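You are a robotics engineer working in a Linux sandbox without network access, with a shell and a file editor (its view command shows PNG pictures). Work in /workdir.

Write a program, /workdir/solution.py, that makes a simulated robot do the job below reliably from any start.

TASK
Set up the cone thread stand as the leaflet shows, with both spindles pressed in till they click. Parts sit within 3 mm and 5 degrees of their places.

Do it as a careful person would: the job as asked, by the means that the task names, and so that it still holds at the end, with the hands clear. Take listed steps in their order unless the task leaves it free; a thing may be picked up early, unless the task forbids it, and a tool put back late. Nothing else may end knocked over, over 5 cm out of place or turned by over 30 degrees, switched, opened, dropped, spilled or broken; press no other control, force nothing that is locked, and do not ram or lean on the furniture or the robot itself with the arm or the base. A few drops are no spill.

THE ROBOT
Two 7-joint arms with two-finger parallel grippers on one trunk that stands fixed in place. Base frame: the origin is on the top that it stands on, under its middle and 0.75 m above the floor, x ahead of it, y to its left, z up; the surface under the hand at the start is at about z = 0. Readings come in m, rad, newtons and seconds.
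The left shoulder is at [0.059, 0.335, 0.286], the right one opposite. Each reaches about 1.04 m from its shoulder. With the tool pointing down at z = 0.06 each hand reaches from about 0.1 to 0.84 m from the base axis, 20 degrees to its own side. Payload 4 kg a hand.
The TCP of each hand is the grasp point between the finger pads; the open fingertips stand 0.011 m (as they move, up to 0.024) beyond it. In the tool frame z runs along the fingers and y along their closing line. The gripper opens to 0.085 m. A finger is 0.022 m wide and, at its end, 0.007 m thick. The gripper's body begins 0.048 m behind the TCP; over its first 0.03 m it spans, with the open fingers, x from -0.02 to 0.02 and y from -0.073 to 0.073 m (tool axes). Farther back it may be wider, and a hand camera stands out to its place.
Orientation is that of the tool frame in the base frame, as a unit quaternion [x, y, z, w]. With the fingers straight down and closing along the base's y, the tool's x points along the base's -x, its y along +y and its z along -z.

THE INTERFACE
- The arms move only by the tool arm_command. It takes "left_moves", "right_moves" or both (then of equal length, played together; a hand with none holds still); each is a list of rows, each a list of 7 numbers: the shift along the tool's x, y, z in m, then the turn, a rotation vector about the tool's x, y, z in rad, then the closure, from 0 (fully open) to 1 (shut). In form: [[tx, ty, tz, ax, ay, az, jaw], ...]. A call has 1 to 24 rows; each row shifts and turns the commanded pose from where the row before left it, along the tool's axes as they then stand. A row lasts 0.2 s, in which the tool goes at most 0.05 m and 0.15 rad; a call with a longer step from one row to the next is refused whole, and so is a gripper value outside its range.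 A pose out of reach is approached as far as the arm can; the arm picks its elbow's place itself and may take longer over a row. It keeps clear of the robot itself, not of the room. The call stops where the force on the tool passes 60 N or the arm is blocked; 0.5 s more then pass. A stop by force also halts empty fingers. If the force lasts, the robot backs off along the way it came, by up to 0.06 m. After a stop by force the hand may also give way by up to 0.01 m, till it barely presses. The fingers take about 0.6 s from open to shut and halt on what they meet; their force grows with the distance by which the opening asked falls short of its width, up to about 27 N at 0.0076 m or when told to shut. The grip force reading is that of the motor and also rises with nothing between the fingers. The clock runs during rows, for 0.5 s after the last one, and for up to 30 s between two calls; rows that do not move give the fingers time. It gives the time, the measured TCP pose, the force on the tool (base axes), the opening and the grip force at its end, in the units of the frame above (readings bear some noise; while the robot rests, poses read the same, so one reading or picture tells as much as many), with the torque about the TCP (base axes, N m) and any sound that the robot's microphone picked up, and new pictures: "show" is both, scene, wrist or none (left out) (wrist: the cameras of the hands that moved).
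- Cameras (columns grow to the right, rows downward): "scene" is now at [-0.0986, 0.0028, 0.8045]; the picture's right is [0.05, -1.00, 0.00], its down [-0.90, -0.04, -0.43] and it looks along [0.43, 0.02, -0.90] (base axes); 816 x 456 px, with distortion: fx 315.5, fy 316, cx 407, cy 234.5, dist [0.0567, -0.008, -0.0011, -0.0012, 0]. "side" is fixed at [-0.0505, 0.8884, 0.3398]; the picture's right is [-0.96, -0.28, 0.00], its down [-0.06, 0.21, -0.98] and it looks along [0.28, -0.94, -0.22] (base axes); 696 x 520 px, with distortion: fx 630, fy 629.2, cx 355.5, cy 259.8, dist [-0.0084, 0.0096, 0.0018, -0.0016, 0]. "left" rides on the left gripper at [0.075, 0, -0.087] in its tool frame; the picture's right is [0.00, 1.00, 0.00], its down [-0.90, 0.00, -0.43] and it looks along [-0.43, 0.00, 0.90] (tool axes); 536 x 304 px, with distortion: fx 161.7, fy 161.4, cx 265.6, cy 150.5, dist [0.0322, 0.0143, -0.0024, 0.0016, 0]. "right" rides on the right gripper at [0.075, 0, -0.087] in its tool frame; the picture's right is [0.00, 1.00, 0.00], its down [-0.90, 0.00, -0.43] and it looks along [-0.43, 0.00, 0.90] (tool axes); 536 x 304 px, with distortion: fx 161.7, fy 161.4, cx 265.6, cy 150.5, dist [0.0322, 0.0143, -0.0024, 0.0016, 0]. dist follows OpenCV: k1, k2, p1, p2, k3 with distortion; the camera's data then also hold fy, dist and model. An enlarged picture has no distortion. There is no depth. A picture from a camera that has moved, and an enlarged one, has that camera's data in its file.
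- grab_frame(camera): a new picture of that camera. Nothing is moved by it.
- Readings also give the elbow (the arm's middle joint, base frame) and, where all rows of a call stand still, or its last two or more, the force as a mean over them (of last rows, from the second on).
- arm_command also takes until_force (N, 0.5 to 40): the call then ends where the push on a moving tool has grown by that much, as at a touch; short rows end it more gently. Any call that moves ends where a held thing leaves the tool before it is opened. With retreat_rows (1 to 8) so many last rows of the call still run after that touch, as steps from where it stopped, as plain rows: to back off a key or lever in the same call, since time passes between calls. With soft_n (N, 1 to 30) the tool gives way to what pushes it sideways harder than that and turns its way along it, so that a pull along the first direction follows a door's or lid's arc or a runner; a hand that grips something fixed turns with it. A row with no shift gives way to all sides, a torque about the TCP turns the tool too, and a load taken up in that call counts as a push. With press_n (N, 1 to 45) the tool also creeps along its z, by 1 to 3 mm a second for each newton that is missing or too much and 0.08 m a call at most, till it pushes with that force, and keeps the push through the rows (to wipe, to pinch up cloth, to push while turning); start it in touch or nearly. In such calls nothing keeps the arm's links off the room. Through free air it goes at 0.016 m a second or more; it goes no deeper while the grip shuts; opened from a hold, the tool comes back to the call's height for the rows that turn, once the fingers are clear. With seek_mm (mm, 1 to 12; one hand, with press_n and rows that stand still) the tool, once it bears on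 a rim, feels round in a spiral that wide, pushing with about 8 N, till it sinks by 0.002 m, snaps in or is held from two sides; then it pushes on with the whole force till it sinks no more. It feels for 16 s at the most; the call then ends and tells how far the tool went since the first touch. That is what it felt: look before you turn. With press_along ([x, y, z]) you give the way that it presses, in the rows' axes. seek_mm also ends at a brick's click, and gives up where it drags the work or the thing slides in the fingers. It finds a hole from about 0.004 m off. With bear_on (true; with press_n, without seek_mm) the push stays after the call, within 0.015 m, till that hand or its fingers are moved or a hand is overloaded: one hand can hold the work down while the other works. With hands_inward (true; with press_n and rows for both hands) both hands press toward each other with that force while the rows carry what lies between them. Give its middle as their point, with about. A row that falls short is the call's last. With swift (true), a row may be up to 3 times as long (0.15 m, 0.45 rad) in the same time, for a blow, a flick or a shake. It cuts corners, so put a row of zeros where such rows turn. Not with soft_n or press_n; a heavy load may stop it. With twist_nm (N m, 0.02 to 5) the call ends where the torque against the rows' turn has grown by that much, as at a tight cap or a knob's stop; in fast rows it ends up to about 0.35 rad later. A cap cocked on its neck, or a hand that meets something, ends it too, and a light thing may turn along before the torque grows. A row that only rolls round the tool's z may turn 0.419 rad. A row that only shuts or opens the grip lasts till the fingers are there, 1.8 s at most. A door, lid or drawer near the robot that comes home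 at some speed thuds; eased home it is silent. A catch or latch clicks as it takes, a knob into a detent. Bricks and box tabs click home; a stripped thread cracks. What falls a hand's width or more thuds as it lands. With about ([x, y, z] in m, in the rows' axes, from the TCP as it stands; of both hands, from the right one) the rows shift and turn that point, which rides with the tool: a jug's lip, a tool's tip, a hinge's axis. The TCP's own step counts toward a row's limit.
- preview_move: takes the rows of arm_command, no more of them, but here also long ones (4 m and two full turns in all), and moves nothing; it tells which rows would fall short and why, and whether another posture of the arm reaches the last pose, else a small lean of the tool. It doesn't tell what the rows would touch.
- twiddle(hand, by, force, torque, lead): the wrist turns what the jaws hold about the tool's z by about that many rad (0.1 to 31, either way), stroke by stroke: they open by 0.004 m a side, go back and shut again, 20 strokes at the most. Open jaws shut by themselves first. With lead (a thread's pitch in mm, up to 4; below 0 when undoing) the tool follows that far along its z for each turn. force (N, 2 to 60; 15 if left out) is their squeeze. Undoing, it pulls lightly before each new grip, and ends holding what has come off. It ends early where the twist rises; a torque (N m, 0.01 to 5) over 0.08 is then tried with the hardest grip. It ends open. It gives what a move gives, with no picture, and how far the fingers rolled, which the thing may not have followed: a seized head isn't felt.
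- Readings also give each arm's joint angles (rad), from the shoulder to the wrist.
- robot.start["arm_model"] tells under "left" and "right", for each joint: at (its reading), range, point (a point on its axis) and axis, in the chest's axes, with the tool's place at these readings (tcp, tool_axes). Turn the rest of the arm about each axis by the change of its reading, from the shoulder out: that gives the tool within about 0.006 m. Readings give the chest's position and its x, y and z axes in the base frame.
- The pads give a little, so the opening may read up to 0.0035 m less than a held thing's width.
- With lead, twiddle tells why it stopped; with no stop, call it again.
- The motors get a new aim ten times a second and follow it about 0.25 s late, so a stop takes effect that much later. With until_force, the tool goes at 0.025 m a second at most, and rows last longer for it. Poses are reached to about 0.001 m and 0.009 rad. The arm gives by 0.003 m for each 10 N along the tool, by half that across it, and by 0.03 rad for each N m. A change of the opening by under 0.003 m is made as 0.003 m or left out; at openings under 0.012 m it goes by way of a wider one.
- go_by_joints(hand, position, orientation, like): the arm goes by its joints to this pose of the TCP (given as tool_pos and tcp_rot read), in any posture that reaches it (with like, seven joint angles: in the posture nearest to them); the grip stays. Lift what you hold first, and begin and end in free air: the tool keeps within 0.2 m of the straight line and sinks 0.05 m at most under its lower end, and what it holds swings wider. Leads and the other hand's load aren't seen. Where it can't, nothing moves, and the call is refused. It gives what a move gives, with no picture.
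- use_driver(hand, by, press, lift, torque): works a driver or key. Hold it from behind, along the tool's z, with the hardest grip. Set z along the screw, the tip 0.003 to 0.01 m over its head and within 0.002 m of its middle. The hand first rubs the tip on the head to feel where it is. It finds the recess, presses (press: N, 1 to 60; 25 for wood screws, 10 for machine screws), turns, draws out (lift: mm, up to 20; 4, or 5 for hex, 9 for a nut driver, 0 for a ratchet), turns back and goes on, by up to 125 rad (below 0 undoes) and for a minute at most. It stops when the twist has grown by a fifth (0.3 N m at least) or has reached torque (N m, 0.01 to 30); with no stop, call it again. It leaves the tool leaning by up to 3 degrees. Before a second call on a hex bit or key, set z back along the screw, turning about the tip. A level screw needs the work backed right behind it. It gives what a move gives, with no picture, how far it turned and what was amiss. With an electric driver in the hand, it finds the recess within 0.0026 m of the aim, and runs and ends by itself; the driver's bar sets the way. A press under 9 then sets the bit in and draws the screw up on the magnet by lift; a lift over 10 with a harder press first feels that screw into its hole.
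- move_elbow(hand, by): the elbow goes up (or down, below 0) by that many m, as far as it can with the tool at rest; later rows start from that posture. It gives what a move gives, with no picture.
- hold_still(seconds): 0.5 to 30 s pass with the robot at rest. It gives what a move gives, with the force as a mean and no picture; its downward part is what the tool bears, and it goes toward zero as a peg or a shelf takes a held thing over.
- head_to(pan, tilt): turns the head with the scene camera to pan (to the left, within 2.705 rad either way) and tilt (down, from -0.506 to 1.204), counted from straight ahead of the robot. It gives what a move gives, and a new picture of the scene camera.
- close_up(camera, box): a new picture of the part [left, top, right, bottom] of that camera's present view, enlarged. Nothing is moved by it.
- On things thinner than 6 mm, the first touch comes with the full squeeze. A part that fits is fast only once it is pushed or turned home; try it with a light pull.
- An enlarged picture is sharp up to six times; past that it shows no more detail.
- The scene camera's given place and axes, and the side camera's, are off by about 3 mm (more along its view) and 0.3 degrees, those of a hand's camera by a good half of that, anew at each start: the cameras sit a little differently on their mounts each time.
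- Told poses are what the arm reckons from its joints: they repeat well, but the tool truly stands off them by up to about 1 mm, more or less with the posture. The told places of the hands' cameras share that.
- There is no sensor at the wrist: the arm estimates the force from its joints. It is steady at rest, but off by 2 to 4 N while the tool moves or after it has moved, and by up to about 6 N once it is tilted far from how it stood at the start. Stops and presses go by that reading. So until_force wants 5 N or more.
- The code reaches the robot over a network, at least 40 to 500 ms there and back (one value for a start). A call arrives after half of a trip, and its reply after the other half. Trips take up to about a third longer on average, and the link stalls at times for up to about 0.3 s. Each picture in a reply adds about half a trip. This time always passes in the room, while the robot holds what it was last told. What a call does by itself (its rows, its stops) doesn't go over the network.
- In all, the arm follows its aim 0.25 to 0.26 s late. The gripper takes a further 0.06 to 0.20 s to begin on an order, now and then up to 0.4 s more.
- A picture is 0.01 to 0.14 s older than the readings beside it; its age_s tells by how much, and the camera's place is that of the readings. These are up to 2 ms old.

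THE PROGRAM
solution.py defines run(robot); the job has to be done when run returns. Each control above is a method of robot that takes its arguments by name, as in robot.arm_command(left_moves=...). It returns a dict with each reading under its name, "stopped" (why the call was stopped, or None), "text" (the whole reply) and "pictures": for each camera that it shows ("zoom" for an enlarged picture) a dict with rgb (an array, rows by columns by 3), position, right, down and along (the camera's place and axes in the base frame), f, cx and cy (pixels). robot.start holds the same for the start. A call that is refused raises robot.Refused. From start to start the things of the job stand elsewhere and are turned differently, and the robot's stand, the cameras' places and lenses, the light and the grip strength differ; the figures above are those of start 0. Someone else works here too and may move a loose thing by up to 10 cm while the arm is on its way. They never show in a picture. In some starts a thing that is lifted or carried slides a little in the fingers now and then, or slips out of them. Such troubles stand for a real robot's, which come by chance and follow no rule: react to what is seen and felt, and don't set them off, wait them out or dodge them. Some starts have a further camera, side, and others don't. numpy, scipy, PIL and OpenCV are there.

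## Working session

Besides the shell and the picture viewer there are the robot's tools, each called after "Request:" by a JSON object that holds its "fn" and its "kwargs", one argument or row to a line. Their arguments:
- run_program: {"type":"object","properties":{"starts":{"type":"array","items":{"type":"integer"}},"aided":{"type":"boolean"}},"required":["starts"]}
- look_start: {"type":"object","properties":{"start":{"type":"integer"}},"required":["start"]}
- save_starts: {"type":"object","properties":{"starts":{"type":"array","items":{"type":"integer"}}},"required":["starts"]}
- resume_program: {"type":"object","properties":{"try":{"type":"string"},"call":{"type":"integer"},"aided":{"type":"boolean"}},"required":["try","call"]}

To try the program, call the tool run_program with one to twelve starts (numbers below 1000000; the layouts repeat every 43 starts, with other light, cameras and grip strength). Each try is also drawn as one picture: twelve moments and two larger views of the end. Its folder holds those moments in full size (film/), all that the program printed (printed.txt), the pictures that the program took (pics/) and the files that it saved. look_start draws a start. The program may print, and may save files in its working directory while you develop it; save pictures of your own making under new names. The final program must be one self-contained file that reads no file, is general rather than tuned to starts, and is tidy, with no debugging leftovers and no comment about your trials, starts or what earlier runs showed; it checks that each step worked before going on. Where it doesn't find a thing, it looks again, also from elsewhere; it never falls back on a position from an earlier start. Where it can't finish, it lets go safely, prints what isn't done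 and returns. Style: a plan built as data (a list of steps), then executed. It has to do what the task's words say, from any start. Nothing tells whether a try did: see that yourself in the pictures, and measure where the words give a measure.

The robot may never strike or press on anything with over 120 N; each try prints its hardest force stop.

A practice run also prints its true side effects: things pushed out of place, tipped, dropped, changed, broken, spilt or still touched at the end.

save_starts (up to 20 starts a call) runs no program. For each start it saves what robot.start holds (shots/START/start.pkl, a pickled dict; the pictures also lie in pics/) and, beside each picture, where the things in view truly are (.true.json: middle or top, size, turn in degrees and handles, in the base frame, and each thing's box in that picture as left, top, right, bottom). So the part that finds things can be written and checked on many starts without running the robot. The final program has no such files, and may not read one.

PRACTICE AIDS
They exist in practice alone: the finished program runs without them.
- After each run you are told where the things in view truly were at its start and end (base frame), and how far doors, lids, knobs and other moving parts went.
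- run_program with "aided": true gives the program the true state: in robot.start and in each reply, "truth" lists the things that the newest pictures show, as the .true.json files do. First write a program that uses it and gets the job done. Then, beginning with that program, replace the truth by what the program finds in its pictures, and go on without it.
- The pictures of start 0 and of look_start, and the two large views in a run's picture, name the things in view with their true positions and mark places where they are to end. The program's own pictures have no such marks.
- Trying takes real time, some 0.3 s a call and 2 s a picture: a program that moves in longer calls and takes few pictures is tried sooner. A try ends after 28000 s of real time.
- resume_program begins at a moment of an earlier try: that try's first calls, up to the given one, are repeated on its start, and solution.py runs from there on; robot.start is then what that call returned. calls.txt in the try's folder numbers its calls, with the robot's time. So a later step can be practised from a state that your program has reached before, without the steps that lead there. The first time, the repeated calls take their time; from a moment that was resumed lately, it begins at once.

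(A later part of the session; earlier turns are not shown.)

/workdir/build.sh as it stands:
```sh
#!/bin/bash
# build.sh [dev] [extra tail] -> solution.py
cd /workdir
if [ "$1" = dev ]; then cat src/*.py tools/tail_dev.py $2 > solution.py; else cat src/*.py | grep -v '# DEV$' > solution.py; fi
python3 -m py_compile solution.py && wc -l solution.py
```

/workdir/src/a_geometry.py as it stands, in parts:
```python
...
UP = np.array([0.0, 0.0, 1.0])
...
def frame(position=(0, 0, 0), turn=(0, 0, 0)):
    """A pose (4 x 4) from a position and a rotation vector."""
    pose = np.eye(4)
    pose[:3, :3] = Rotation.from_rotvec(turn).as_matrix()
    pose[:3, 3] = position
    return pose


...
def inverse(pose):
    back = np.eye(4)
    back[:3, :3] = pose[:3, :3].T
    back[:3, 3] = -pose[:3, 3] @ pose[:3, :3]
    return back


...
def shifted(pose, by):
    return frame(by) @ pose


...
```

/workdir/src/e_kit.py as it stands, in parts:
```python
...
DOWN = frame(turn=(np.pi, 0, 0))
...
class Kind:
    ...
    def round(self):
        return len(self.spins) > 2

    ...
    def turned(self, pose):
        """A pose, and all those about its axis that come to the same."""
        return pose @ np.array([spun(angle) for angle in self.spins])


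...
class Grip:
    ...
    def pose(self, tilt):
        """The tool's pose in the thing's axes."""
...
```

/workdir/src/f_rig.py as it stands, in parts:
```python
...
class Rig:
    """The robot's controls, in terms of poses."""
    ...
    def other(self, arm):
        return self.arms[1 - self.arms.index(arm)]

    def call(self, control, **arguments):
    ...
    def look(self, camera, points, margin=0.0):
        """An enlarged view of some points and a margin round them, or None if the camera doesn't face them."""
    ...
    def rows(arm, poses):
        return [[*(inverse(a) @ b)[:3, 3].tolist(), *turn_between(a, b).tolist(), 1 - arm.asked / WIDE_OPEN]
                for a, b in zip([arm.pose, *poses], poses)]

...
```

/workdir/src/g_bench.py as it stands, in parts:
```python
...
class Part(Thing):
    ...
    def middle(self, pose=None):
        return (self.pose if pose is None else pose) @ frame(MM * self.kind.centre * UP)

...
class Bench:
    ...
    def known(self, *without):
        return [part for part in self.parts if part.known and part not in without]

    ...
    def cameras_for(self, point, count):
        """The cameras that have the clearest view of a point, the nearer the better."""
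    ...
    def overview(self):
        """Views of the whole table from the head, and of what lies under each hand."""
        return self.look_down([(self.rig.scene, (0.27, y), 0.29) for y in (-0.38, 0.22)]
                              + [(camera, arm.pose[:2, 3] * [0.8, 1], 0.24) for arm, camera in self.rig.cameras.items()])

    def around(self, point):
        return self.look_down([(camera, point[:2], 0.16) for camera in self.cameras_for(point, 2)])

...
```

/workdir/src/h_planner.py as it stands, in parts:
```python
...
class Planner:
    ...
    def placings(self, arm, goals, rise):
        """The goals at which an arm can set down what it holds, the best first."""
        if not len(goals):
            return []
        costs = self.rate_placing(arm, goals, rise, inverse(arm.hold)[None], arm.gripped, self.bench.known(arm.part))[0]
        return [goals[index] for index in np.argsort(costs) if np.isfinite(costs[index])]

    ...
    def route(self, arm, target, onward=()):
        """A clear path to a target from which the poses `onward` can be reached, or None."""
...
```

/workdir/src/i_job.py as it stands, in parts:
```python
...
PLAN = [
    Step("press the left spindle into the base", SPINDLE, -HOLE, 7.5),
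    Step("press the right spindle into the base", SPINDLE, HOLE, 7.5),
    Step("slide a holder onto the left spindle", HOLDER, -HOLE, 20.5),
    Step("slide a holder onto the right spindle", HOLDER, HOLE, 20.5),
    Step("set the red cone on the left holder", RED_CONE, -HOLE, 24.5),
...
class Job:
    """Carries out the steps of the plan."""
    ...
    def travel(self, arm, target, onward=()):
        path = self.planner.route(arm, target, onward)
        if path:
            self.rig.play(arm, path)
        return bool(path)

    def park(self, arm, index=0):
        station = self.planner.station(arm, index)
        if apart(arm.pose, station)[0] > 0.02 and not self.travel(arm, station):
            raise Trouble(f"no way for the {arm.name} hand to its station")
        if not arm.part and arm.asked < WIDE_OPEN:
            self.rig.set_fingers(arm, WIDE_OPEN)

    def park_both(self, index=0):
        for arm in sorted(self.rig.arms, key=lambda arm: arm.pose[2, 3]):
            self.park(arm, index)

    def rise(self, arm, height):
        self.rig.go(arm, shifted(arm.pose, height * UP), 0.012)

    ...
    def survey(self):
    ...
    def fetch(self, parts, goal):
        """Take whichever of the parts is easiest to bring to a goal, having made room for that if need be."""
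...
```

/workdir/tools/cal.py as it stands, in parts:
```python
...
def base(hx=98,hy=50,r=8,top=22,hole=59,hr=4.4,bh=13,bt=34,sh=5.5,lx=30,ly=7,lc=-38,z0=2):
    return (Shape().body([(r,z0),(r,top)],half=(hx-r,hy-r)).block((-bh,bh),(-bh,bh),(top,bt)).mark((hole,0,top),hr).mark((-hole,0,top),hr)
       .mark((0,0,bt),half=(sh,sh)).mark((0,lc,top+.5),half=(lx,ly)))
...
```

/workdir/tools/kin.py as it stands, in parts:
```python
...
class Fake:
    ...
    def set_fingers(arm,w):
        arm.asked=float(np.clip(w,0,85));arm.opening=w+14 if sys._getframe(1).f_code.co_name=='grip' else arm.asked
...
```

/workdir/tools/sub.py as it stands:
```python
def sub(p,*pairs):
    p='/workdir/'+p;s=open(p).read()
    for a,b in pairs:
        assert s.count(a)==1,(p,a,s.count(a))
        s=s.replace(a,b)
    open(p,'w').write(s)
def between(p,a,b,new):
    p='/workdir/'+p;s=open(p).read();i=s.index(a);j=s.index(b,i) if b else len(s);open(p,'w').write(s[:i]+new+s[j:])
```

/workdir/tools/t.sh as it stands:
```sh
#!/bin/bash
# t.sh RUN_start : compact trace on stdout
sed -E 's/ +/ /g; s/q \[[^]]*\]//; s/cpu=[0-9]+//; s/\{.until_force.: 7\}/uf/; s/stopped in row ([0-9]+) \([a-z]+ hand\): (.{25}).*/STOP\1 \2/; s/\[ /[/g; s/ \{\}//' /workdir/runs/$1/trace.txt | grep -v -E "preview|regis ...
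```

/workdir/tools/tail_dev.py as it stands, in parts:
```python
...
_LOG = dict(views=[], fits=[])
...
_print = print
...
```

View /tmp/o.png

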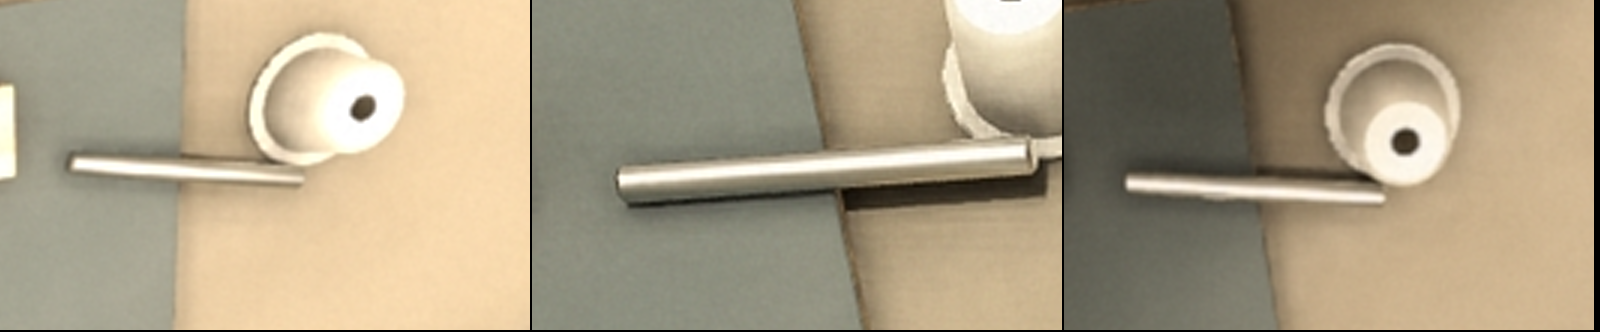

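```bash
cd /workdir
cat > /tmp/exp.py <<'E'
_call3 = Rig.call
def _call4(self, control, **kw):
    r = _call3(self, control, **kw)
    if r.get("truth"): self.truth = r["truth"]
    return r
Rig.call = _call4
def _run(robot):
    job = Job(robot); rig, bench, pl = job.rig, job.bench, job.planner
    job.survey(); _LOG["drops"] = []
    rng = np.random.default_rng(int(abs(robot.start["left_tool_pos"][0]) * 1e4))
    for name, step in (("spindle", PLAN[0]), ("spindle", PLAN[1]), ("holder", PLAN[2]), ("mast", PLAN[6])):
        try:
            parts = [p for p in bench.parts if p.name == name and p.known and not getattr(p, "gone", 0)]
            goal = bench.base.pose @ step.seat
            arm = job.fetch(parts, goal); part = arm.part; part.gone = 1
            job.park(rig.other(arm))
            g = pl.placings(arm, part.kind.turned(goal), part.kind.rise(step.seat))[0]
            path = pl.route(arm, shifted(g @ inverse(arm.hold), part.kind.rise(step.seat) * UP))
            k = int(len(path) * rng.uniform(0.25, 0.85)); rows = rig.rows(arm, path[:k + 2])
            for row in rows[max(k - 2, 0):]: row[6] = 1 - min(arm.gripped + 20, 85) / 85
            arm.part = None; arm.asked = min(arm.gripped + 20, 85)
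            for f in range(0, len(rows), 24): rig.call("arm_command", **{arm.name + "_moves": rows[f:f + 24]})
            last = arm.pose @ arm.hold
        except Trouble as t:
            _print(name, t)
            for a in rig.arms:
                if a.part: a.part = None; rig.set_fingers(a, 85)
            continue
        part.known = False
        job.park_both()
        d = dict(name=name, last=last, known=[(p.name, p.pose.copy()) for p in bench.known()], truth={})
        d["over"] = [v.index for v in bench.overview()]
        d["truth"] = rig.call("grab_frame", camera="scene").get("truth")
        tn = {"spindle": "spindle", "holder": "cone holder", "mast": "guide mast"}[name]
        seen = [t["centre"] for dd in _LOG["drops"] for t in dd["t"]]
        d["t"] = [t for t in d["truth"] if t["name"] == tn and all(np.linalg.norm(np.array(t["centre"]) - p.middle()[:3, 3]) > .012 for p in bench.known() if p.name == name) and all(np.linalg.norm(np.array(t["centre"]) - c) > .005 for c in seen)][:1]
        _print(name, "let go at", np.round(last[:3, 3], 2), [(t["centre"], t["tilt"]) for t in d["t"]])
        d["around"] = [v.index for v in bench.around(part.middle(last)[:3, 3] * [1, 1, 0])]
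        if d["t"]:
            c = np.array(d["t"][0]["centre"]); m = 0.14 if name == "mast" else 0.06
            d["close"] = [v.index for v in (rig.look(cam, [c], m) for cam in bench.cameras_for(c, 3)) if v]
            arm = max(rig.arms, key=lambda a: a.side * c[1])
            if job.travel(arm, frame((max(c[0], 0.25) + 0.05, c[1], 0.26)) @ DOWN):
                d["close"] += [v.index for v in [rig.look(rig.cameras[arm], [c], m)] if v]
        _LOG["drops"].append(d)
E
./build.sh dev /tmp/exp.py
```

```text
1877 solution.py
```

Request:
{"fn": "run_program", "kwargs": {
  "starts": [1,3,9,10,13,19,22,26],
  "aided": true
}}

```text
start 1: the program ran to its end; ended at 168 s after 166 calls; force stops 0; side effects: none; picture: runs/016_start1/film.png
truly, at the start (base frame, m): thread stand base middle [0.313, -0.012, 0.017], turned -18.0 degrees; cone holder middle [0.295, 0.307, 0.027], turned -86.0 degrees; thread cone middle [0.251, -0.332, 0.051], turned 102.0 degrees; cone holder middle [0.217, 0.177, 0.027], turned -97.0 degrees; thread cone middle [0.287, -0.197, 0.051], turned 25.0 degrees; guide mast middle [0.36, -0.247, 0.121], turned -88.0 degrees; spindle middle [0.36, 0.285, 0.051], turned -90.0 degrees; spindle middle [0.36, 0.235, 0.051], turned -90.0 degrees; thread stand leaflet middle [0.551, -0.081, 0.133], turned -89.0 degrees; thread cone board middle [0.3, -0.248, 0.017], turned -88.0 degrees; spindle board middle [0.305, 0.235, 0.012], turned -90.0 degrees
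truly, at the end (base frame, m): thread stand base middle [0.313, -0.012, 0.017], turned -18.0 degrees; cone holder middle [0.336, 0.202, 0.03], turned -38.0 degrees; thread cone middle [0.251, -0.332, 0.051], turned 102.0 degrees; cone holder middle [0.217, 0.177, 0.027], turned -97.0 degrees; thread cone middle [0.287, -0.197, 0.051], turned 25.0 degrees; guide mast middle [0.405, -0.073, 0.033], turned -49.0 degrees; spindle middle [0.347, 0.187, 0.012], turned 63.0 degrees; spindle middle [0.323, 0.108, 0.004], turned 124.0 degrees; thread stand leaflet middle [0.552, -0.081, 0.133], turned -89.0 degrees; thread cone board middle [0.299, -0.248, 0.017], turned -88.0 degrees; doll quilt middle [0.434, 0.464, 0.021], its own corners [[0.407, 0.5, 0.001], [0.343, 0.368, 0.013], [0.494, 0.375, 0.001], [0.448, 0.553, 0.005]], 28% lying open; spindle board middle [0.305, 0.235, 0.012], turned -90.0 degrees
spindle let go at [0.3 0.1 0.1] [([0.314, 0.122, 0.004], 90)]
spindle let go at [0.42 0.06 0.13] [([0.342, 0.178, 0.012], 90)]
holder let go at [ 0.25 -0.01  0.18] [([0.336, 0.202, 0.03], 86)]
mast let go at [ 0.32 -0.1   0.1 ] [([0.405, -0.073, 0.033], 81)]

start 3: the program ran to its end; ended at 196 s after 187 calls; force stops 0; side effects: none; picture: runs/016_start3/film.png
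truly, at the start (base frame, m): thread stand base middle [0.31, 0.007, 0.017], turned 6.0 degrees; cone holder middle [0.314, 0.279, 0.027], turned -117.0 degrees; thread cone middle [0.234, -0.365, 0.043], turned 46.0 degrees; cone holder middle [0.324, 0.19, 0.027], turned -100.0 degrees; thread cone middle [0.268, -0.159, 0.051], turned -159.0 degrees; guide mast middle [0.363, -0.239, 0.121], turned -91.0 degrees; spindle middle [0.376, 0.307, 0.051], turned -90.0 degrees; spindle middle [0.377, 0.257, 0.051], turned -90.0 degrees; thread stand leaflet middle [0.576, -0.079, 0.133], turned -88.0 degrees; thread cone board middle [0.303, -0.238, 0.017], turned -91.0 degrees; spindle board middle [0.322, 0.257, 0.012], turned -90.0 degrees
truly, at the end (base frame, m): thread stand base middle [0.31, 0.007, 0.017], turned 6.0 degrees; cone holder middle [0.313, 0.279, 0.027], turned -116.0 degrees; thread cone middle [0.234, -0.365, 0.043], turned 46.0 degrees; cone holder middle [0.315, 0.147, 0.019], turned -86.0 degrees; thread cone middle [0.267, -0.159, 0.051], turned -159.0 degrees; guide mast middle [0.377, -0.169, 0.013], turned -154.0 degrees; spindle middle [0.347, 0.119, 0.004], turned -34.0 degrees; spindle middle [0.328, 0.119, 0.004], turned -41.0 degrees; thread stand leaflet middle [0.577, -0.079, 0.133], turned -88.0 degrees; thread cone board middle [0.302, -0.238, 0.017], turned -91.0 degrees; doll quilt middle [0.434, 0.464, 0.021], its own corners [[0.407, 0.5, 0.001], [0.343, 0.368, 0.013], [0.494, 0.375, 0.001], [0.448, 0.553, 0.005]], 28% lying open; spindle board middle [0.321, 0.257, 0.012], turned -90.0 degrees
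spindle let go at [0.31 0.11 0.14] [([0.332, 0.115, 0.004], 90)]
spindle let go at [0.4  0.06 0.16] [([0.349, 0.118, 0.004], 90)]
holder let go at [0.3  0.08 0.09] [([0.315, 0.147, 0.019], 0)]
mast let go at [ 0.3  -0.01  0.11] [([0.377, -0.169, 0.013], 90)]

start 9: the program ran to its end; ended at 169 s after 145 calls; force stops 0; side effects: none; picture: runs/016_start9/film.png
truly, at the start (base frame, m): thread stand base middle [0.215, 0.02, 0.017], turned 158.0 degrees; cone holder middle [0.302, 0.21, 0.027], turned -29.0 degrees; thread cone middle [0.185, -0.297, 0.043], turned -128.0 degrees; cone holder middle [0.236, 0.152, 0.027], turned -175.0 degrees; thread cone middle [0.231, -0.187, 0.051], turned 74.0 degrees; guide mast middle [0.38, -0.248, 0.121], turned -93.0 degrees; spindle middle [0.344, 0.285, 0.051], turned -85.0 degrees; spindle middle [0.348, 0.235, 0.051], turned -85.0 degrees; thread stand leaflet middle [0.579, -0.121, 0.133], turned -87.0 degrees; spindle board middle [0.293, 0.23, 0.012], turned -85.0 degrees; thread cone board middle [0.32, -0.245, 0.017], turned -93.0 degrees; doll quilt middle [0.434, 0.464, 0.021], its own corners [[0.407, 0.5, 0.001], [0.343, 0.368, 0.013], [0.494, 0.375, 0.001], [0.448, 0.553, 0.005]], 28% lying open
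truly, at the end (base frame, m): thread stand base middle [0.215, 0.02, 0.017], turned 158.0 degrees; cone holder middle [0.249, 0.248, 0.027], turned -30.0 degrees; thread cone middle [0.185, -0.297, 0.043], turned -128.0 degrees; cone holder middle [0.236, 0.152, 0.027], turned -175.0 degrees; thread cone middle [0.231, -0.187, 0.051], turned 74.0 degrees; guide mast middle [0.208, -0.121, 0.006], turned 116.0 degrees; spindle middle [0.374, 0.217, 0.012], turned -81.0 degrees; spindle middle [0.347, 0.144, 0.01], turned 180.0 degrees; thread cone board middle [0.32, -0.245, 0.017], turned -93.0 degrees; thread stand leaflet middle [0.579, -0.121, 0.133], turned -87.0 degrees; doll quilt middle [0.434, 0.464, 0.021], its own corners [[0.407, 0.5, 0.001], [0.343, 0.368, 0.013], [0.494, 0.375, 0.001], [0.448, 0.553, 0.005]], 28% lying open; spindle board middle [0.293, 0.23, 0.012], turned -85.0 degrees
spindle let go at [0.31 0.12 0.13] [([0.347, 0.144, 0.01], 99)]
spindle let go at [0.5  0.16 0.14] [([0.374, 0.217, 0.012], 90)]
holder the holder is not where it was
mast let go at [ 0.29 -0.01  0.13] [([0.208, -0.121, 0.006], 89)]

start 10: the program ran to its end; ended at 219 s after 167 calls; force stops 0; side effects: none; picture: runs/016_start10/film.png
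truly, at the start (base frame, m): thread stand base middle [0.218, -0.028, 0.017], turned 84.0 degrees; cone holder middle [0.244, 0.138, 0.023], turned 65.0 degrees; thread cone middle [0.16, -0.321, 0.043], turned -33.0 degrees; cone holder middle [0.407, 0.148, 0.024], turned -25.0 degrees; thread cone middle [0.293, -0.214, 0.051], turned 15.0 degrees; guide mast middle [0.365, -0.245, 0.121], turned -90.0 degrees; spindle middle [0.36, 0.285, 0.051], turned -90.0 degrees; spindle middle [0.36, 0.235, 0.051], turned -90.0 degrees; thread stand leaflet middle [0.556, -0.008, 0.133], turned -87.0 degrees; thread cone board middle [0.305, -0.245, 0.017], turned -90.0 degrees; spindle board middle [0.305, 0.235, 0.012], turned -90.0 degrees
truly, at the end (base frame, m): thread stand base middle [0.218, -0.028, 0.017], turned 84.0 degrees; cone holder middle [0.219, 0.145, 0.02], turned -60.0 degrees; thread cone middle [0.16, -0.321, 0.043], turned -33.0 degrees; cone holder middle [0.407, 0.149, 0.024], turned -25.0 degrees; thread cone middle [0.293, -0.214, 0.051], turned 16.0 degrees; guide mast middle [0.258, -0.034, 0.025], turned -140.0 degrees; spindle middle [0.3, 0.186, 0.012], turned -42.0 degrees; spindle middle [0.341, 0.108, 0.004], turned 175.0 degrees; thread stand leaflet middle [0.556, -0.008, 0.133], turned -87.0 degrees; thread cone board middle [0.305, -0.245, 0.017], turned -90.0 degrees; doll quilt middle [0.434, 0.464, 0.021], its own corners [[0.407, 0.5, 0.001], [0.343, 0.368, 0.013], [0.494, 0.375, 0.001], [0.448, 0.553, 0.005]], 28% lying open; spindle board middle [0.305, 0.235, 0.012], turned -90.0 degrees
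spindle let go at [0.31 0.09 0.11] [([0.341, 0.108, 0.004], 90)]
spindle let go at [0.29 0.16 0.12] [([0.3, 0.186, 0.012], 90)]
holder let go at [0.21 0.02 0.1 ] [([0.219, 0.145, 0.02], 124)]
mast let go at [ 0.27 -0.1   0.11] [([0.258, -0.034, 0.025], 90)]

start 13: the program ran to its end; ended at 231 s after 167 calls; force stops 0; side effects: none; picture: runs/016_start13/film.png
truly, at the start (base frame, m): thread stand base middle [0.236, 0.012, 0.017], turned -123.0 degrees; cone holder middle [0.307, 0.161, 0.027], turned 8.0 degrees; thread cone middle [0.158, -0.387, 0.023], turned -53.0 degrees; cone holder middle [0.275, 0.297, 0.027], turned 24.0 degrees; thread cone middle [0.265, -0.181, 0.051], turned -53.0 degrees; guide mast middle [0.349, -0.253, 0.121], turned -95.0 degrees; spindle middle [0.349, 0.276, 0.051], turned -95.0 degrees; spindle middle [0.345, 0.226, 0.051], turned -95.0 degrees; thread stand leaflet middle [0.566, 0.087, 0.133], turned -86.0 degrees; thread cone board middle [0.289, -0.248, 0.017], turned -95.0 degrees; spindle board middle [0.29, 0.23, 0.012], turned -95.0 degrees
truly, at the end (base frame, m): thread stand base middle [0.236, 0.012, 0.017], turned -123.0 degrees; cone holder middle [0.295, 0.122, 0.017], turned -20.0 degrees; thread cone middle [0.158, -0.387, 0.023], turned -53.0 degrees; cone holder middle [0.275, 0.297, 0.027], turned 24.0 degrees; thread cone middle [0.286, -0.249, 0.031], turned 33.0 degrees; guide mast middle [0.287, -0.077, 0.01], turned 158.0 degrees; spindle middle [0.373, 0.2, 0.012], turned -68.0 degrees; spindle middle [0.267, 0.031, 0.024], turned 176.0 degrees; thread cone board middle [0.289, -0.248, 0.017], turned -95.0 degrees; thread stand leaflet middle [0.566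, 0.087, 0.133], turned -86.0 degrees; doll quilt middle [0.434, 0.464, 0.021], its own corners [[0.407, 0.5, 0.001], [0.343, 0.368, 0.013], [0.494, 0.375, 0.001], [0.448, 0.553, 0.005]], 28% lying open; spindle board middle [0.29, 0.23, 0.012], turned -95.0 degrees
spindle let go at [0.49 0.17 0.12] [([0.373, 0.2, 0.012], 90)]
spindle let go at [0.23 0.02 0.1 ] [([0.267, 0.031, 0.024], 90)]
holder let go at [0.27 0.06 0.13] [([0.295, 0.122, 0.017], 103)]
mast let go at [0.28 0.15 0.15] [([0.287, -0.077, 0.01], 88)]

start 19: the program ran to its end; ended at 237 s after 160 calls; force stops 0; side effects: none; picture: runs/016_start19/film.png
truly, at the start (base frame, m): thread stand base middle [0.331, -0.011, 0.017], turned -110.0 degrees; cone holder middle [0.237, 0.252, 0.027], turned 25.0 degrees; thread cone middle [0.249, -0.289, 0.051], turned 67.0 degrees; cone holder middle [0.417, 0.213, 0.024], turned 94.0 degrees; thread cone middle [0.267, -0.184, 0.051], turned 15.0 degrees; guide mast middle [0.376, -0.234, 0.121], turned -83.0 degrees; spindle middle [0.366, 0.293, 0.051], turned -90.0 degrees; spindle middle [0.366, 0.243, 0.051], turned -90.0 degrees; thread stand leaflet middle [0.569, 0.003, 0.133], turned -88.0 degrees; thread cone board middle [0.317, -0.242, 0.017], turned -83.0 degrees; spindle board middle [0.311, 0.243, 0.012], turned -90.0 degrees
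truly, at the end (base frame, m): thread stand base middle [0.331, -0.011, 0.017], turned -110.0 degrees; cone holder middle [0.237, 0.252, 0.027], turned 25.0 degrees; thread cone middle [0.249, -0.289, 0.051], turned 67.0 degrees; cone holder middle [0.436, 0.224, 0.019], turned 88.0 degrees; thread cone middle [0.267, -0.184, 0.051], turned 15.0 degrees; guide mast middle [0.355, -0.09, 0.049], turned -83.0 degrees; spindle middle [0.424, 0.186, 0.009], turned -93.0 degrees; spindle middle [0.435, 0.195, 0.015], turned -146.0 degrees; thread stand leaflet middle [0.569, 0.003, 0.133], turned -88.0 degrees; thread cone board middle [0.317, -0.242, 0.017], turned -83.0 degrees; doll quilt middle [0.434, 0.464, 0.021], its own corners [[0.407, 0.5, 0.001], [0.343, 0.368, 0.013], [0.494, 0.375, 0.001], [0.448, 0.553, 0.005]], 28% lying open; spindle board middle [0.311, 0.243, 0.012], turned -90.0 degrees
spindle let go at [0.51 0.16 0.13] [([0.423, 0.189, 0.009], 82)]
spindle let go at [0.38 0.1  0.12] [([0.435, 0.195, 0.015], 85)]
holder the holder is not where it was
mast let go at [ 0.35 -0.15  0.08] [([0.355, -0.09, 0.049], 71)]

start 22: the program ran to its end; ended at 245 s after 184 calls; force stops 0; side effects: none; picture: runs/016_start22/film.png
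truly, at the start (base frame, m): thread stand base middle [0.251, 0.006, 0.017], turned -10.0 degrees; cone holder middle [0.242, 0.327, 0.023], turned 80.0 degrees; thread cone middle [0.19, -0.337, 0.043], turned -168.0 degrees; cone holder middle [0.28, 0.15, 0.027], turned -141.0 degrees; thread cone middle [0.299, -0.196, 0.051], turned 39.0 degrees; guide mast middle [0.379, -0.274, 0.121], turned -94.0 degrees; spindle middle [0.35, 0.278, 0.051], turned -90.0 degrees; spindle middle [0.35, 0.228, 0.051], turned -90.0 degrees; thread stand leaflet middle [0.547, 0.055, 0.133], turned -92.0 degrees; thread cone board middle [0.319, -0.27, 0.017], turned -94.0 degrees; spindle board middle [0.295, 0.228, 0.012], turned -90.0 degrees; doll quilt middle [0.434, 0.464, 0.021], its own corners [[0.407, 0.5, 0.001], [0.343, 0.368, 0.013], [0.494, 0.375, 0.001], [0.448, 0.553, 0.005]], 28% lying open
truly, at the end (base frame, m): thread stand base middle [0.251, 0.006, 0.017], turned -10.0 degrees; cone holder middle [0.241, 0.327, 0.023], turned 79.0 degrees; thread cone middle [0.19, -0.337, 0.043], turned -168.0 degrees; cone holder middle [0.263, 0.094, 0.017], turned 170.0 degrees; thread cone middle [0.299, -0.196, 0.051], turned 39.0 degrees; guide mast middle [0.21, -0.097, 0.035], turned -171.0 degrees; spindle middle [0.4, 0.197, 0.004], turned -179.0 degrees; spindle middle [0.092, 0.14, 0.004], turned 160.0 degrees; thread cone board middle [0.319, -0.27, 0.017], turned -94.0 degrees; thread stand leaflet middle [0.547, 0.055, 0.133], turned -92.0 degrees; doll quilt middle [0.434, 0.464, 0.021], its own corners [[0.407, 0.5, 0.001], [0.343, 0.368, 0.013], [0.494, 0.375, 0.001], [0.448, 0.553, 0.005]], 28% lying open; spindle board middle [0.294, 0.228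, 0.012], turned -90.0 degrees
spindle let go at [0.21 0.05 0.09] [([0.092, 0.14, 0.004], 90)]
spindle let go at [0.39 0.22 0.12] [([0.4, 0.197, 0.004], 90)]
holder let go at [0.21 0.03 0.11] [([0.263, 0.094, 0.017], 103)]
mast let go at [ 0.29 -0.03  0.11] [([0.21, -0.097, 0.035], 74)]

start 26: the program ran to its end; ended at 212 s after 168 calls; force stops 0; side effects: none; picture: runs/016_start26/film.png
truly, at the start (base frame, m): thread stand base middle [0.25, -0.025, 0.017], turned 176.0 degrees; cone holder middle [0.254, 0.329, 0.024], turned 20.0 degrees; thread cone middle [0.23, -0.31, 0.051], turned 149.0 degrees; cone holder middle [0.405, 0.188, 0.023], turned 49.0 degrees; thread cone middle [0.284, -0.193, 0.051], turned -115.0 degrees; guide mast middle [0.36, -0.243, 0.121], turned -91.0 degrees; spindle middle [0.36, 0.278, 0.051], turned -96.0 degrees; spindle middle [0.355, 0.229, 0.051], turned -96.0 degrees; thread stand leaflet middle [0.584, 0.004, 0.133], turned -90.0 degrees; thread cone board middle [0.3, -0.242, 0.017], turned -91.0 degrees; spindle board middle [0.3, 0.234, 0.012], turned -96.0 degrees
truly, at the end (base frame, m): thread stand base middle [0.25, -0.025, 0.017], turned 176.0 degrees; cone holder middle [0.254, 0.33, 0.024], turned 20.0 degrees; thread cone middle [0.23, -0.31, 0.051], turned 149.0 degrees; cone holder middle [0.315, 0.1, 0.017], turned -77.0 degrees; thread cone middle [0.284, -0.193, 0.051], turned -114.0 degrees; guide mast middle [0.196, -0.16, 0.013], turned -65.0 degrees; spindle middle [0.418, 0.116, 0.004], turned -97.0 degrees; spindle middle [0.375, 0.142, 0.004], turned -94.0 degrees; thread cone board middle [0.3, -0.242, 0.017], turned -91.0 degrees; thread stand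 leaflet middle [0.584, 0.004, 0.133], turned -90.0 degrees; doll quilt middle [0.434, 0.464, 0.021], its own corners [[0.407, 0.5, 0.001], [0.343, 0.368, 0.013], [0.494, 0.375, 0.001], [0.448, 0.553, 0.005]], 28% lying open; spindle board middle [0.3, 0.234, 0.012], turned -96.0 degrees
spindle let go at [0.42 0.04 0.11] [([0.418, 0.116, 0.004], 90)]
spindle let go at [0.49 0.09 0.13] [([0.375, 0.139, 0.004], 90)]
holder let go at [0.33 0.01 0.16] [([0.315, 0.1, 0.017], 103)]
mast let go at [ 0.28 -0.09  0.1 ] [([0.196, -0.16, 0.013], 93)]
```

```bash
cd /workdir && ls && wc -l src/* && cat build.sh && ls runs | tail -20
```

```text
__pycache__
build.sh
exp1.py
exp2.py
exp3.py
exp4.py
exp_lib.py
pics
runs
shots
solution.py
src
start0
tools
   89 src/a_geometry.py
  104 src/b_shapes.py
  258 src/c_vision.py
   82 src/d_chain.py
  182 src/e_kit.py
  170 src/f_rig.py
  221 src/g_bench.py
  287 src/h_planner.py
  366 src/i_job.py
 1759 total
#!/bin/bash
# build.sh [dev] [extra tail] -> solution.py
cd /workdir
if [ "$1" = dev ]; then cat src/*.py tools/tail_dev.py $2 > solution.py; else cat src/*.py | grep -v '# DEV$' > solution.py; fi
python3 -m py_compile solution.py && wc -l solution.py
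013_start42
013_start7
013_start8
014_start7
015_start0
015_start17
015_start24
015_start27
015_start35
015_start42
015_start5
015_start8
016_start1
016_start10
016_start13
016_start19
016_start22
016_start26
016_start3
016_start9
```

```bash
cd /workdir && cat src/g_bench.py
```

```text
# ---------------------------------------------------------------- what is on the table

TABLE = ((0.0, -0.72), (0.56, 0.62))
LEAFLET_ZONE = ((0.42, -0.45), (0.72, 0.45))
SURE = 0.56                 # the quality of a fit from which a thing counts as found
FAINT = 0.45                # and from which it counts as seen where it is expected


class Part(Thing):
    """A thing on the table. `homes` are the things, and the poses on them, where it is looked for first."""

    def __init__(self, name, kind, homes=()):
        super().__init__(kind.shape, frame())
        self.name, self.kind, self.homes = name, kind, homes
        self.seen = False       # ever
        self.known = False      # to be at its pose now
        self.seat = None        # its pose on the base, once it sits there

    @property
    def racked(self):
        return self.kind in (SPINDLE, MAST) and lean_of(self.pose) < 0.2

    def middle(self, pose=None):
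        return (self.pose if pose is None else pose) @ frame(MM * self.kind.centre * UP)

    def guises(self):
        """The part's pose, and all those that come to the same."""
        pose = self.pose
        if self.kind.round and lean_of(pose) > 5 * DEG:
            pose = pose @ spun(np.arctan2(-pose[2, 1], -pose[2, 0]))
        poses = self.kind.turned(pose)
        reversal = frame(2 * MM * self.kind.centre * UP) @ DOWN
        return np.concatenate([poses, poses @ reversal]) if self.kind.reversible else poses

    def corners(self, pose=None):
        return carry(self.pose if pose is None else pose, np.concatenate(self.shape.hulls))

    def play(self, pose, slack):
        """How far the part may be from a pose in which it was seen or is expected."""
        if not self.kind.grips:
            return Play((slack, slack, 0.5), (0.1, 0.1, 0.6 * slack), pose)
        tilt = (0.4 if self.kind in (SPINDLE, MAST) and lean_of(pose) < 0.2 else 1.5) * slack
        return Play((slack,) * 3, (tilt, tilt, 0 if self.kind.round else slack), self.middle(pose))


class Bench:
    """Finds the things on the table and keeps track of them."""

    def __init__(self, rig):
        self.rig = rig
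        self.leaflet, self.base = Part("leaflet", LEAFLET), Part("base", BASE)
        spindle_board, mast_board = Part("spindle board", SPINDLE_BOARD), Part("mast board", MAST_BOARD)
        rack = [(spindle_board, frame(MM * np.array([x, 55, 8]))) for x in (0, -50)]
        self.parts = [self.leaflet, self.base, spindle_board, mast_board,
                      Part("mast", MAST, [(mast_board, frame(MM * np.array([0, 60, 8])))]),
                      Part("spindle", SPINDLE, rack), Part("spindle", SPINDLE, rack),
                      Part("red cone", RED_CONE), Part("blue cone", BLUE_CONE),
                      Part("holder", HOLDER), Part("holder", HOLDER)]

    def known(self, *without):
        return [part for part in self.parts if part.known and part not in without]

    def screens(self, part, pose):
        """The things that may hide some of a part: all others, but for those that it rests on."""
        level = part.middle(pose)[2, 3] + 0.015
        return [other for other in self.known(part) if other.corners()[:, 2].max() > level
                and (other.seat is None or self.base.known)]

    def put(self, part, pose):
        """Take a part to be at this pose; what is seated on the base goes with it."""
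        part.pose, part.known, part.seen = pose, True, True
        for other in self.parts:
            if part is self.base and other.seat is not None:
                other.pose = pose @ other.seat

    def cameras_for(self, point, count):
        """The cameras that have the clearest view of a point, the nearer the better."""
        def blur(camera):
            local = carry(inverse(camera.pose), point)
            sight = np.linspace(point, camera.pose[:3, 3], 40)[2:-6]
            solids = [solid for arm in self.rig.arms for solid in arm.body()]
            hidden = min(solid.distance(sight).min() for solid in solids) < 0
            outside = (np.abs(local[:2]) * np.diag(camera.lens)[:2] > 0.48 * camera.size * local[2]).any()
            return np.linalg.norm(local) / camera.lens[0, 0] + hidden + 2 * outside
        cameras = sorted([self.rig.scene, *self.rig.cameras.values()], key=blur)
        return [camera for camera in cameras[:count] if camera is cameras[0] or blur(camera) < 2]

    def cameras_with(self, arm, point, count):
        """A hand's own camera, and as many more as asked of those with a clear view of a point."""
        own = self.rig.cameras[arm]
        return [own] + [camera for camera in self.cameras_for(point, count + 1) if camera is not own][:count]

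    def inspect(self, part, pose, cameras, slack):
        """Fit a part, near a pose, to new close views."""
        views = [self.rig.look(camera, part.corners(pose), 0.02) for camera in cameras]
        views = [view for view in views if view]
        return fit(part.shape, pose, views, part.play(pose, slack), self.screens(part, pose)), views

    def follow(self, part, cameras, slack):
        """Look whether a part is still where it was, and refine its pose."""
        match, _ = self.inspect(part, part.pose, cameras, slack)
        if match.shown.sum() < GLIMPSE:
            return
        if match.quality < FAINT:
            part.known = False
            raise Trouble(f"the {part.name} is not where it was")
        self.put(part, match.pose)

    def look_down(self, zones):
        """Views of zones of the table, each given as a camera, a middle (x, y) and half a width."""
        views = [self.rig.look(camera, [[x + half, y, 0], [x - half, y, 0], [x, y + half, 0], [x, y - half, 0]])
                 for camera, (x, y), half in zones]
        return [view for view in views if view]

    def overview(self):
        """Views of the whole table from the head, and of what lies under each hand."""
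        return self.look_down([(self.rig.scene, (0.27, y), 0.29) for y in (-0.38, 0.22)]
                              + [(camera, arm.pose[:2, 3] * [0.8, 1], 0.24) for arm, camera in self.rig.cameras.items()])

    def around(self, point):
        return self.look_down([(camera, point[:2], 0.16) for camera in self.cameras_for(point, 2)])

    def guesses(self, part, views):
        """Poses at which a part may be, the likeliest first; those in a home come before all others."""
        yield from (thing.pose @ place for thing, place in part.homes if thing.known)
        ranked = []
        region = LEAFLET_ZONE if part is self.leaflet else TABLE
        masks = [other for other in self.known(part) if other.kind.grips and (other.seat is None or self.base.known)
                 or other is self.leaflet]
        for view in views:
            for pose, score in search(part.kind, view, region, masks):
                match = fit(part.shape, pose, [view], part.play(pose, 4), self.screens(part, pose))
                ranked.append((self.merit(part, match, [view]) + score, match.pose))
        tried = []
        for merit, pose in sorted(ranked, key=lambda guess: -guess[0]):
            if merit > 0.75 and len(tried) < 4 and all(not self.alike(part, pose, other) for other in tried):
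                tried.append(pose)
                yield pose

    def merit(self, part, match, views):
        """How well a match looks like the part. A lying rod must end where it should, unlike the edge of a board."""
        if part.kind is not SPINDLE or lean_of(match.pose) < 0.2:
            return match.likeness
        beyond = [match.pose @ frame(side * 2 * MM * part.kind.centre * UP) for side in (-1, 1)]
        runs_on = max(fit(part.shape, pose, views, Play((0.3,) * 3, (0.2,) * 3, pose)).likeness for pose in beyond)
        return match.likeness - max(runs_on - 0.4, 0)

    @staticmethod
    def alike(part, a, b):
        distance, angle = apart(part.middle(a), part.middle(b))
        return distance < 0.012 and (a[:3, 2] @ b[:3, 2] > 0.97 if part.kind.round else angle < 0.2)

    def taken(self, part, pose):
        """Whether another thing of its sort is already known to be there."""
        return any(bool(other.kind.grips) == bool(part.kind.grips) and (other.seat is None or other.kind is part.kind)
                   and apart(part.middle(pose), other.middle())[0] < (0.015 if part.kind.grips else 0.08)
                   for other in self.known(part))

    def spot(self, part, views):
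        """Search views for a part and check each guess from close by; tells whether it was found."""
        best, found = SURE, None
        for pose in self.guesses(part, views):
            if self.taken(part, pose):
                continue
            cameras = [self.rig.scene] if part is self.leaflet else self.cameras_for(part.middle(pose)[:3, 3], 2)
            match, close = self.inspect(part, pose, cameras, 4)
            merit = self.merit(part, match, close)
            if merit > best and not self.taken(part, match.pose):
                best, found = merit, (match, close)
            if found and (best > SURE + 0.08 or part.kind in (SPINDLE, MAST) and lean_of(found[0].pose) < 0.2):
                break
        if found:
            self.put(part, self.label_in_front(*found) if part is self.base else found[0].pose)
        if found and part is self.base:
            self.register(self.rig.look(self.rig.scene, part.corners(), 0.02))
        return bool(found)

    @staticmethod
    def label_in_front(match, views):
        """The base's pose, turned end for end if the brass label is on the other side."""
        label = MM * np.mgrid[-26:27:4, -43:-36:3, 20:21].reshape(3, -1).T
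        poses, brass = [match.pose, match.pose @ spun(np.pi)], np.zeros(2)
        for view, (index, pose) in itertools.product(views, enumerate(poses)):
            points = carry(pose, label)
            colours = np.log(sample(view.rgb, view.project(points)[0][None])[0] + 25)
            brass[index] += np.clip(colours @ [1, -0.7, -0.3], 0, 0.15) @ view.shows(points, view.screen)
        return poses[brass.argmax()]

    def register(self, view):
        """Shift a view so that the base lies in it just where it is taken to be; tells whether that worked."""
        slack = 2.5 + view.doubt / MM
        pose, view.doubt = self.base.pose, 0
        match = fit(BASE.shape, pose, [view], Play((slack,) * 3, (0.3, 0.3, 0.8), pose), self.screens(self.base, pose))
        if match.quality < SURE:
            return False
        mended = pose @ inverse(match.pose) @ view.pose
        if view.camera is self.rig.scene:
            view.camera.mend, view.camera.doubt = inverse(view.camera.mount) @ mended, 2 * MM
        view.pose, view.doubt = mended, 0.15 * MM + np.linalg.norm(match.spread[:2]) / 2
        return True

    def gauge(self, part, arm, play):
        """Measure a part on or just over the base, against the base, from all sides that show it."""
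        corners = part.corners()
        foot = np.array([*part.pose[:2, 3], 0.02])
        window = np.vstack([corners * [1, 1, 0] + np.minimum(corners[:, 2:], 0.15) * UP,
                            foot + 0.04 * np.column_stack([np.cos(circle(8)), np.sin(circle(8)), np.zeros(8)])])
        views = [self.rig.look(camera, window, 0.005) for camera in self.cameras_with(arm, part.pose[:3, 3], 2)]
        views = [view for view in views if view and self.register(view)]
        if not views:
            self.base.known = False
            raise Trouble("the base is not where it was")
        matches = []
        for scale in (1, 3):
            wider = Play(scale * np.array(play.shift), scale * np.array(play.turn), play.pivot)
            matches.append(fit(part.shape, part.pose, views, wider, self.screens(part, part.pose)))
            if matches[-1].quality > SURE:
                break
        return max(matches, key=lambda match: match.quality - 0.05 * (match is not matches[0]))
```

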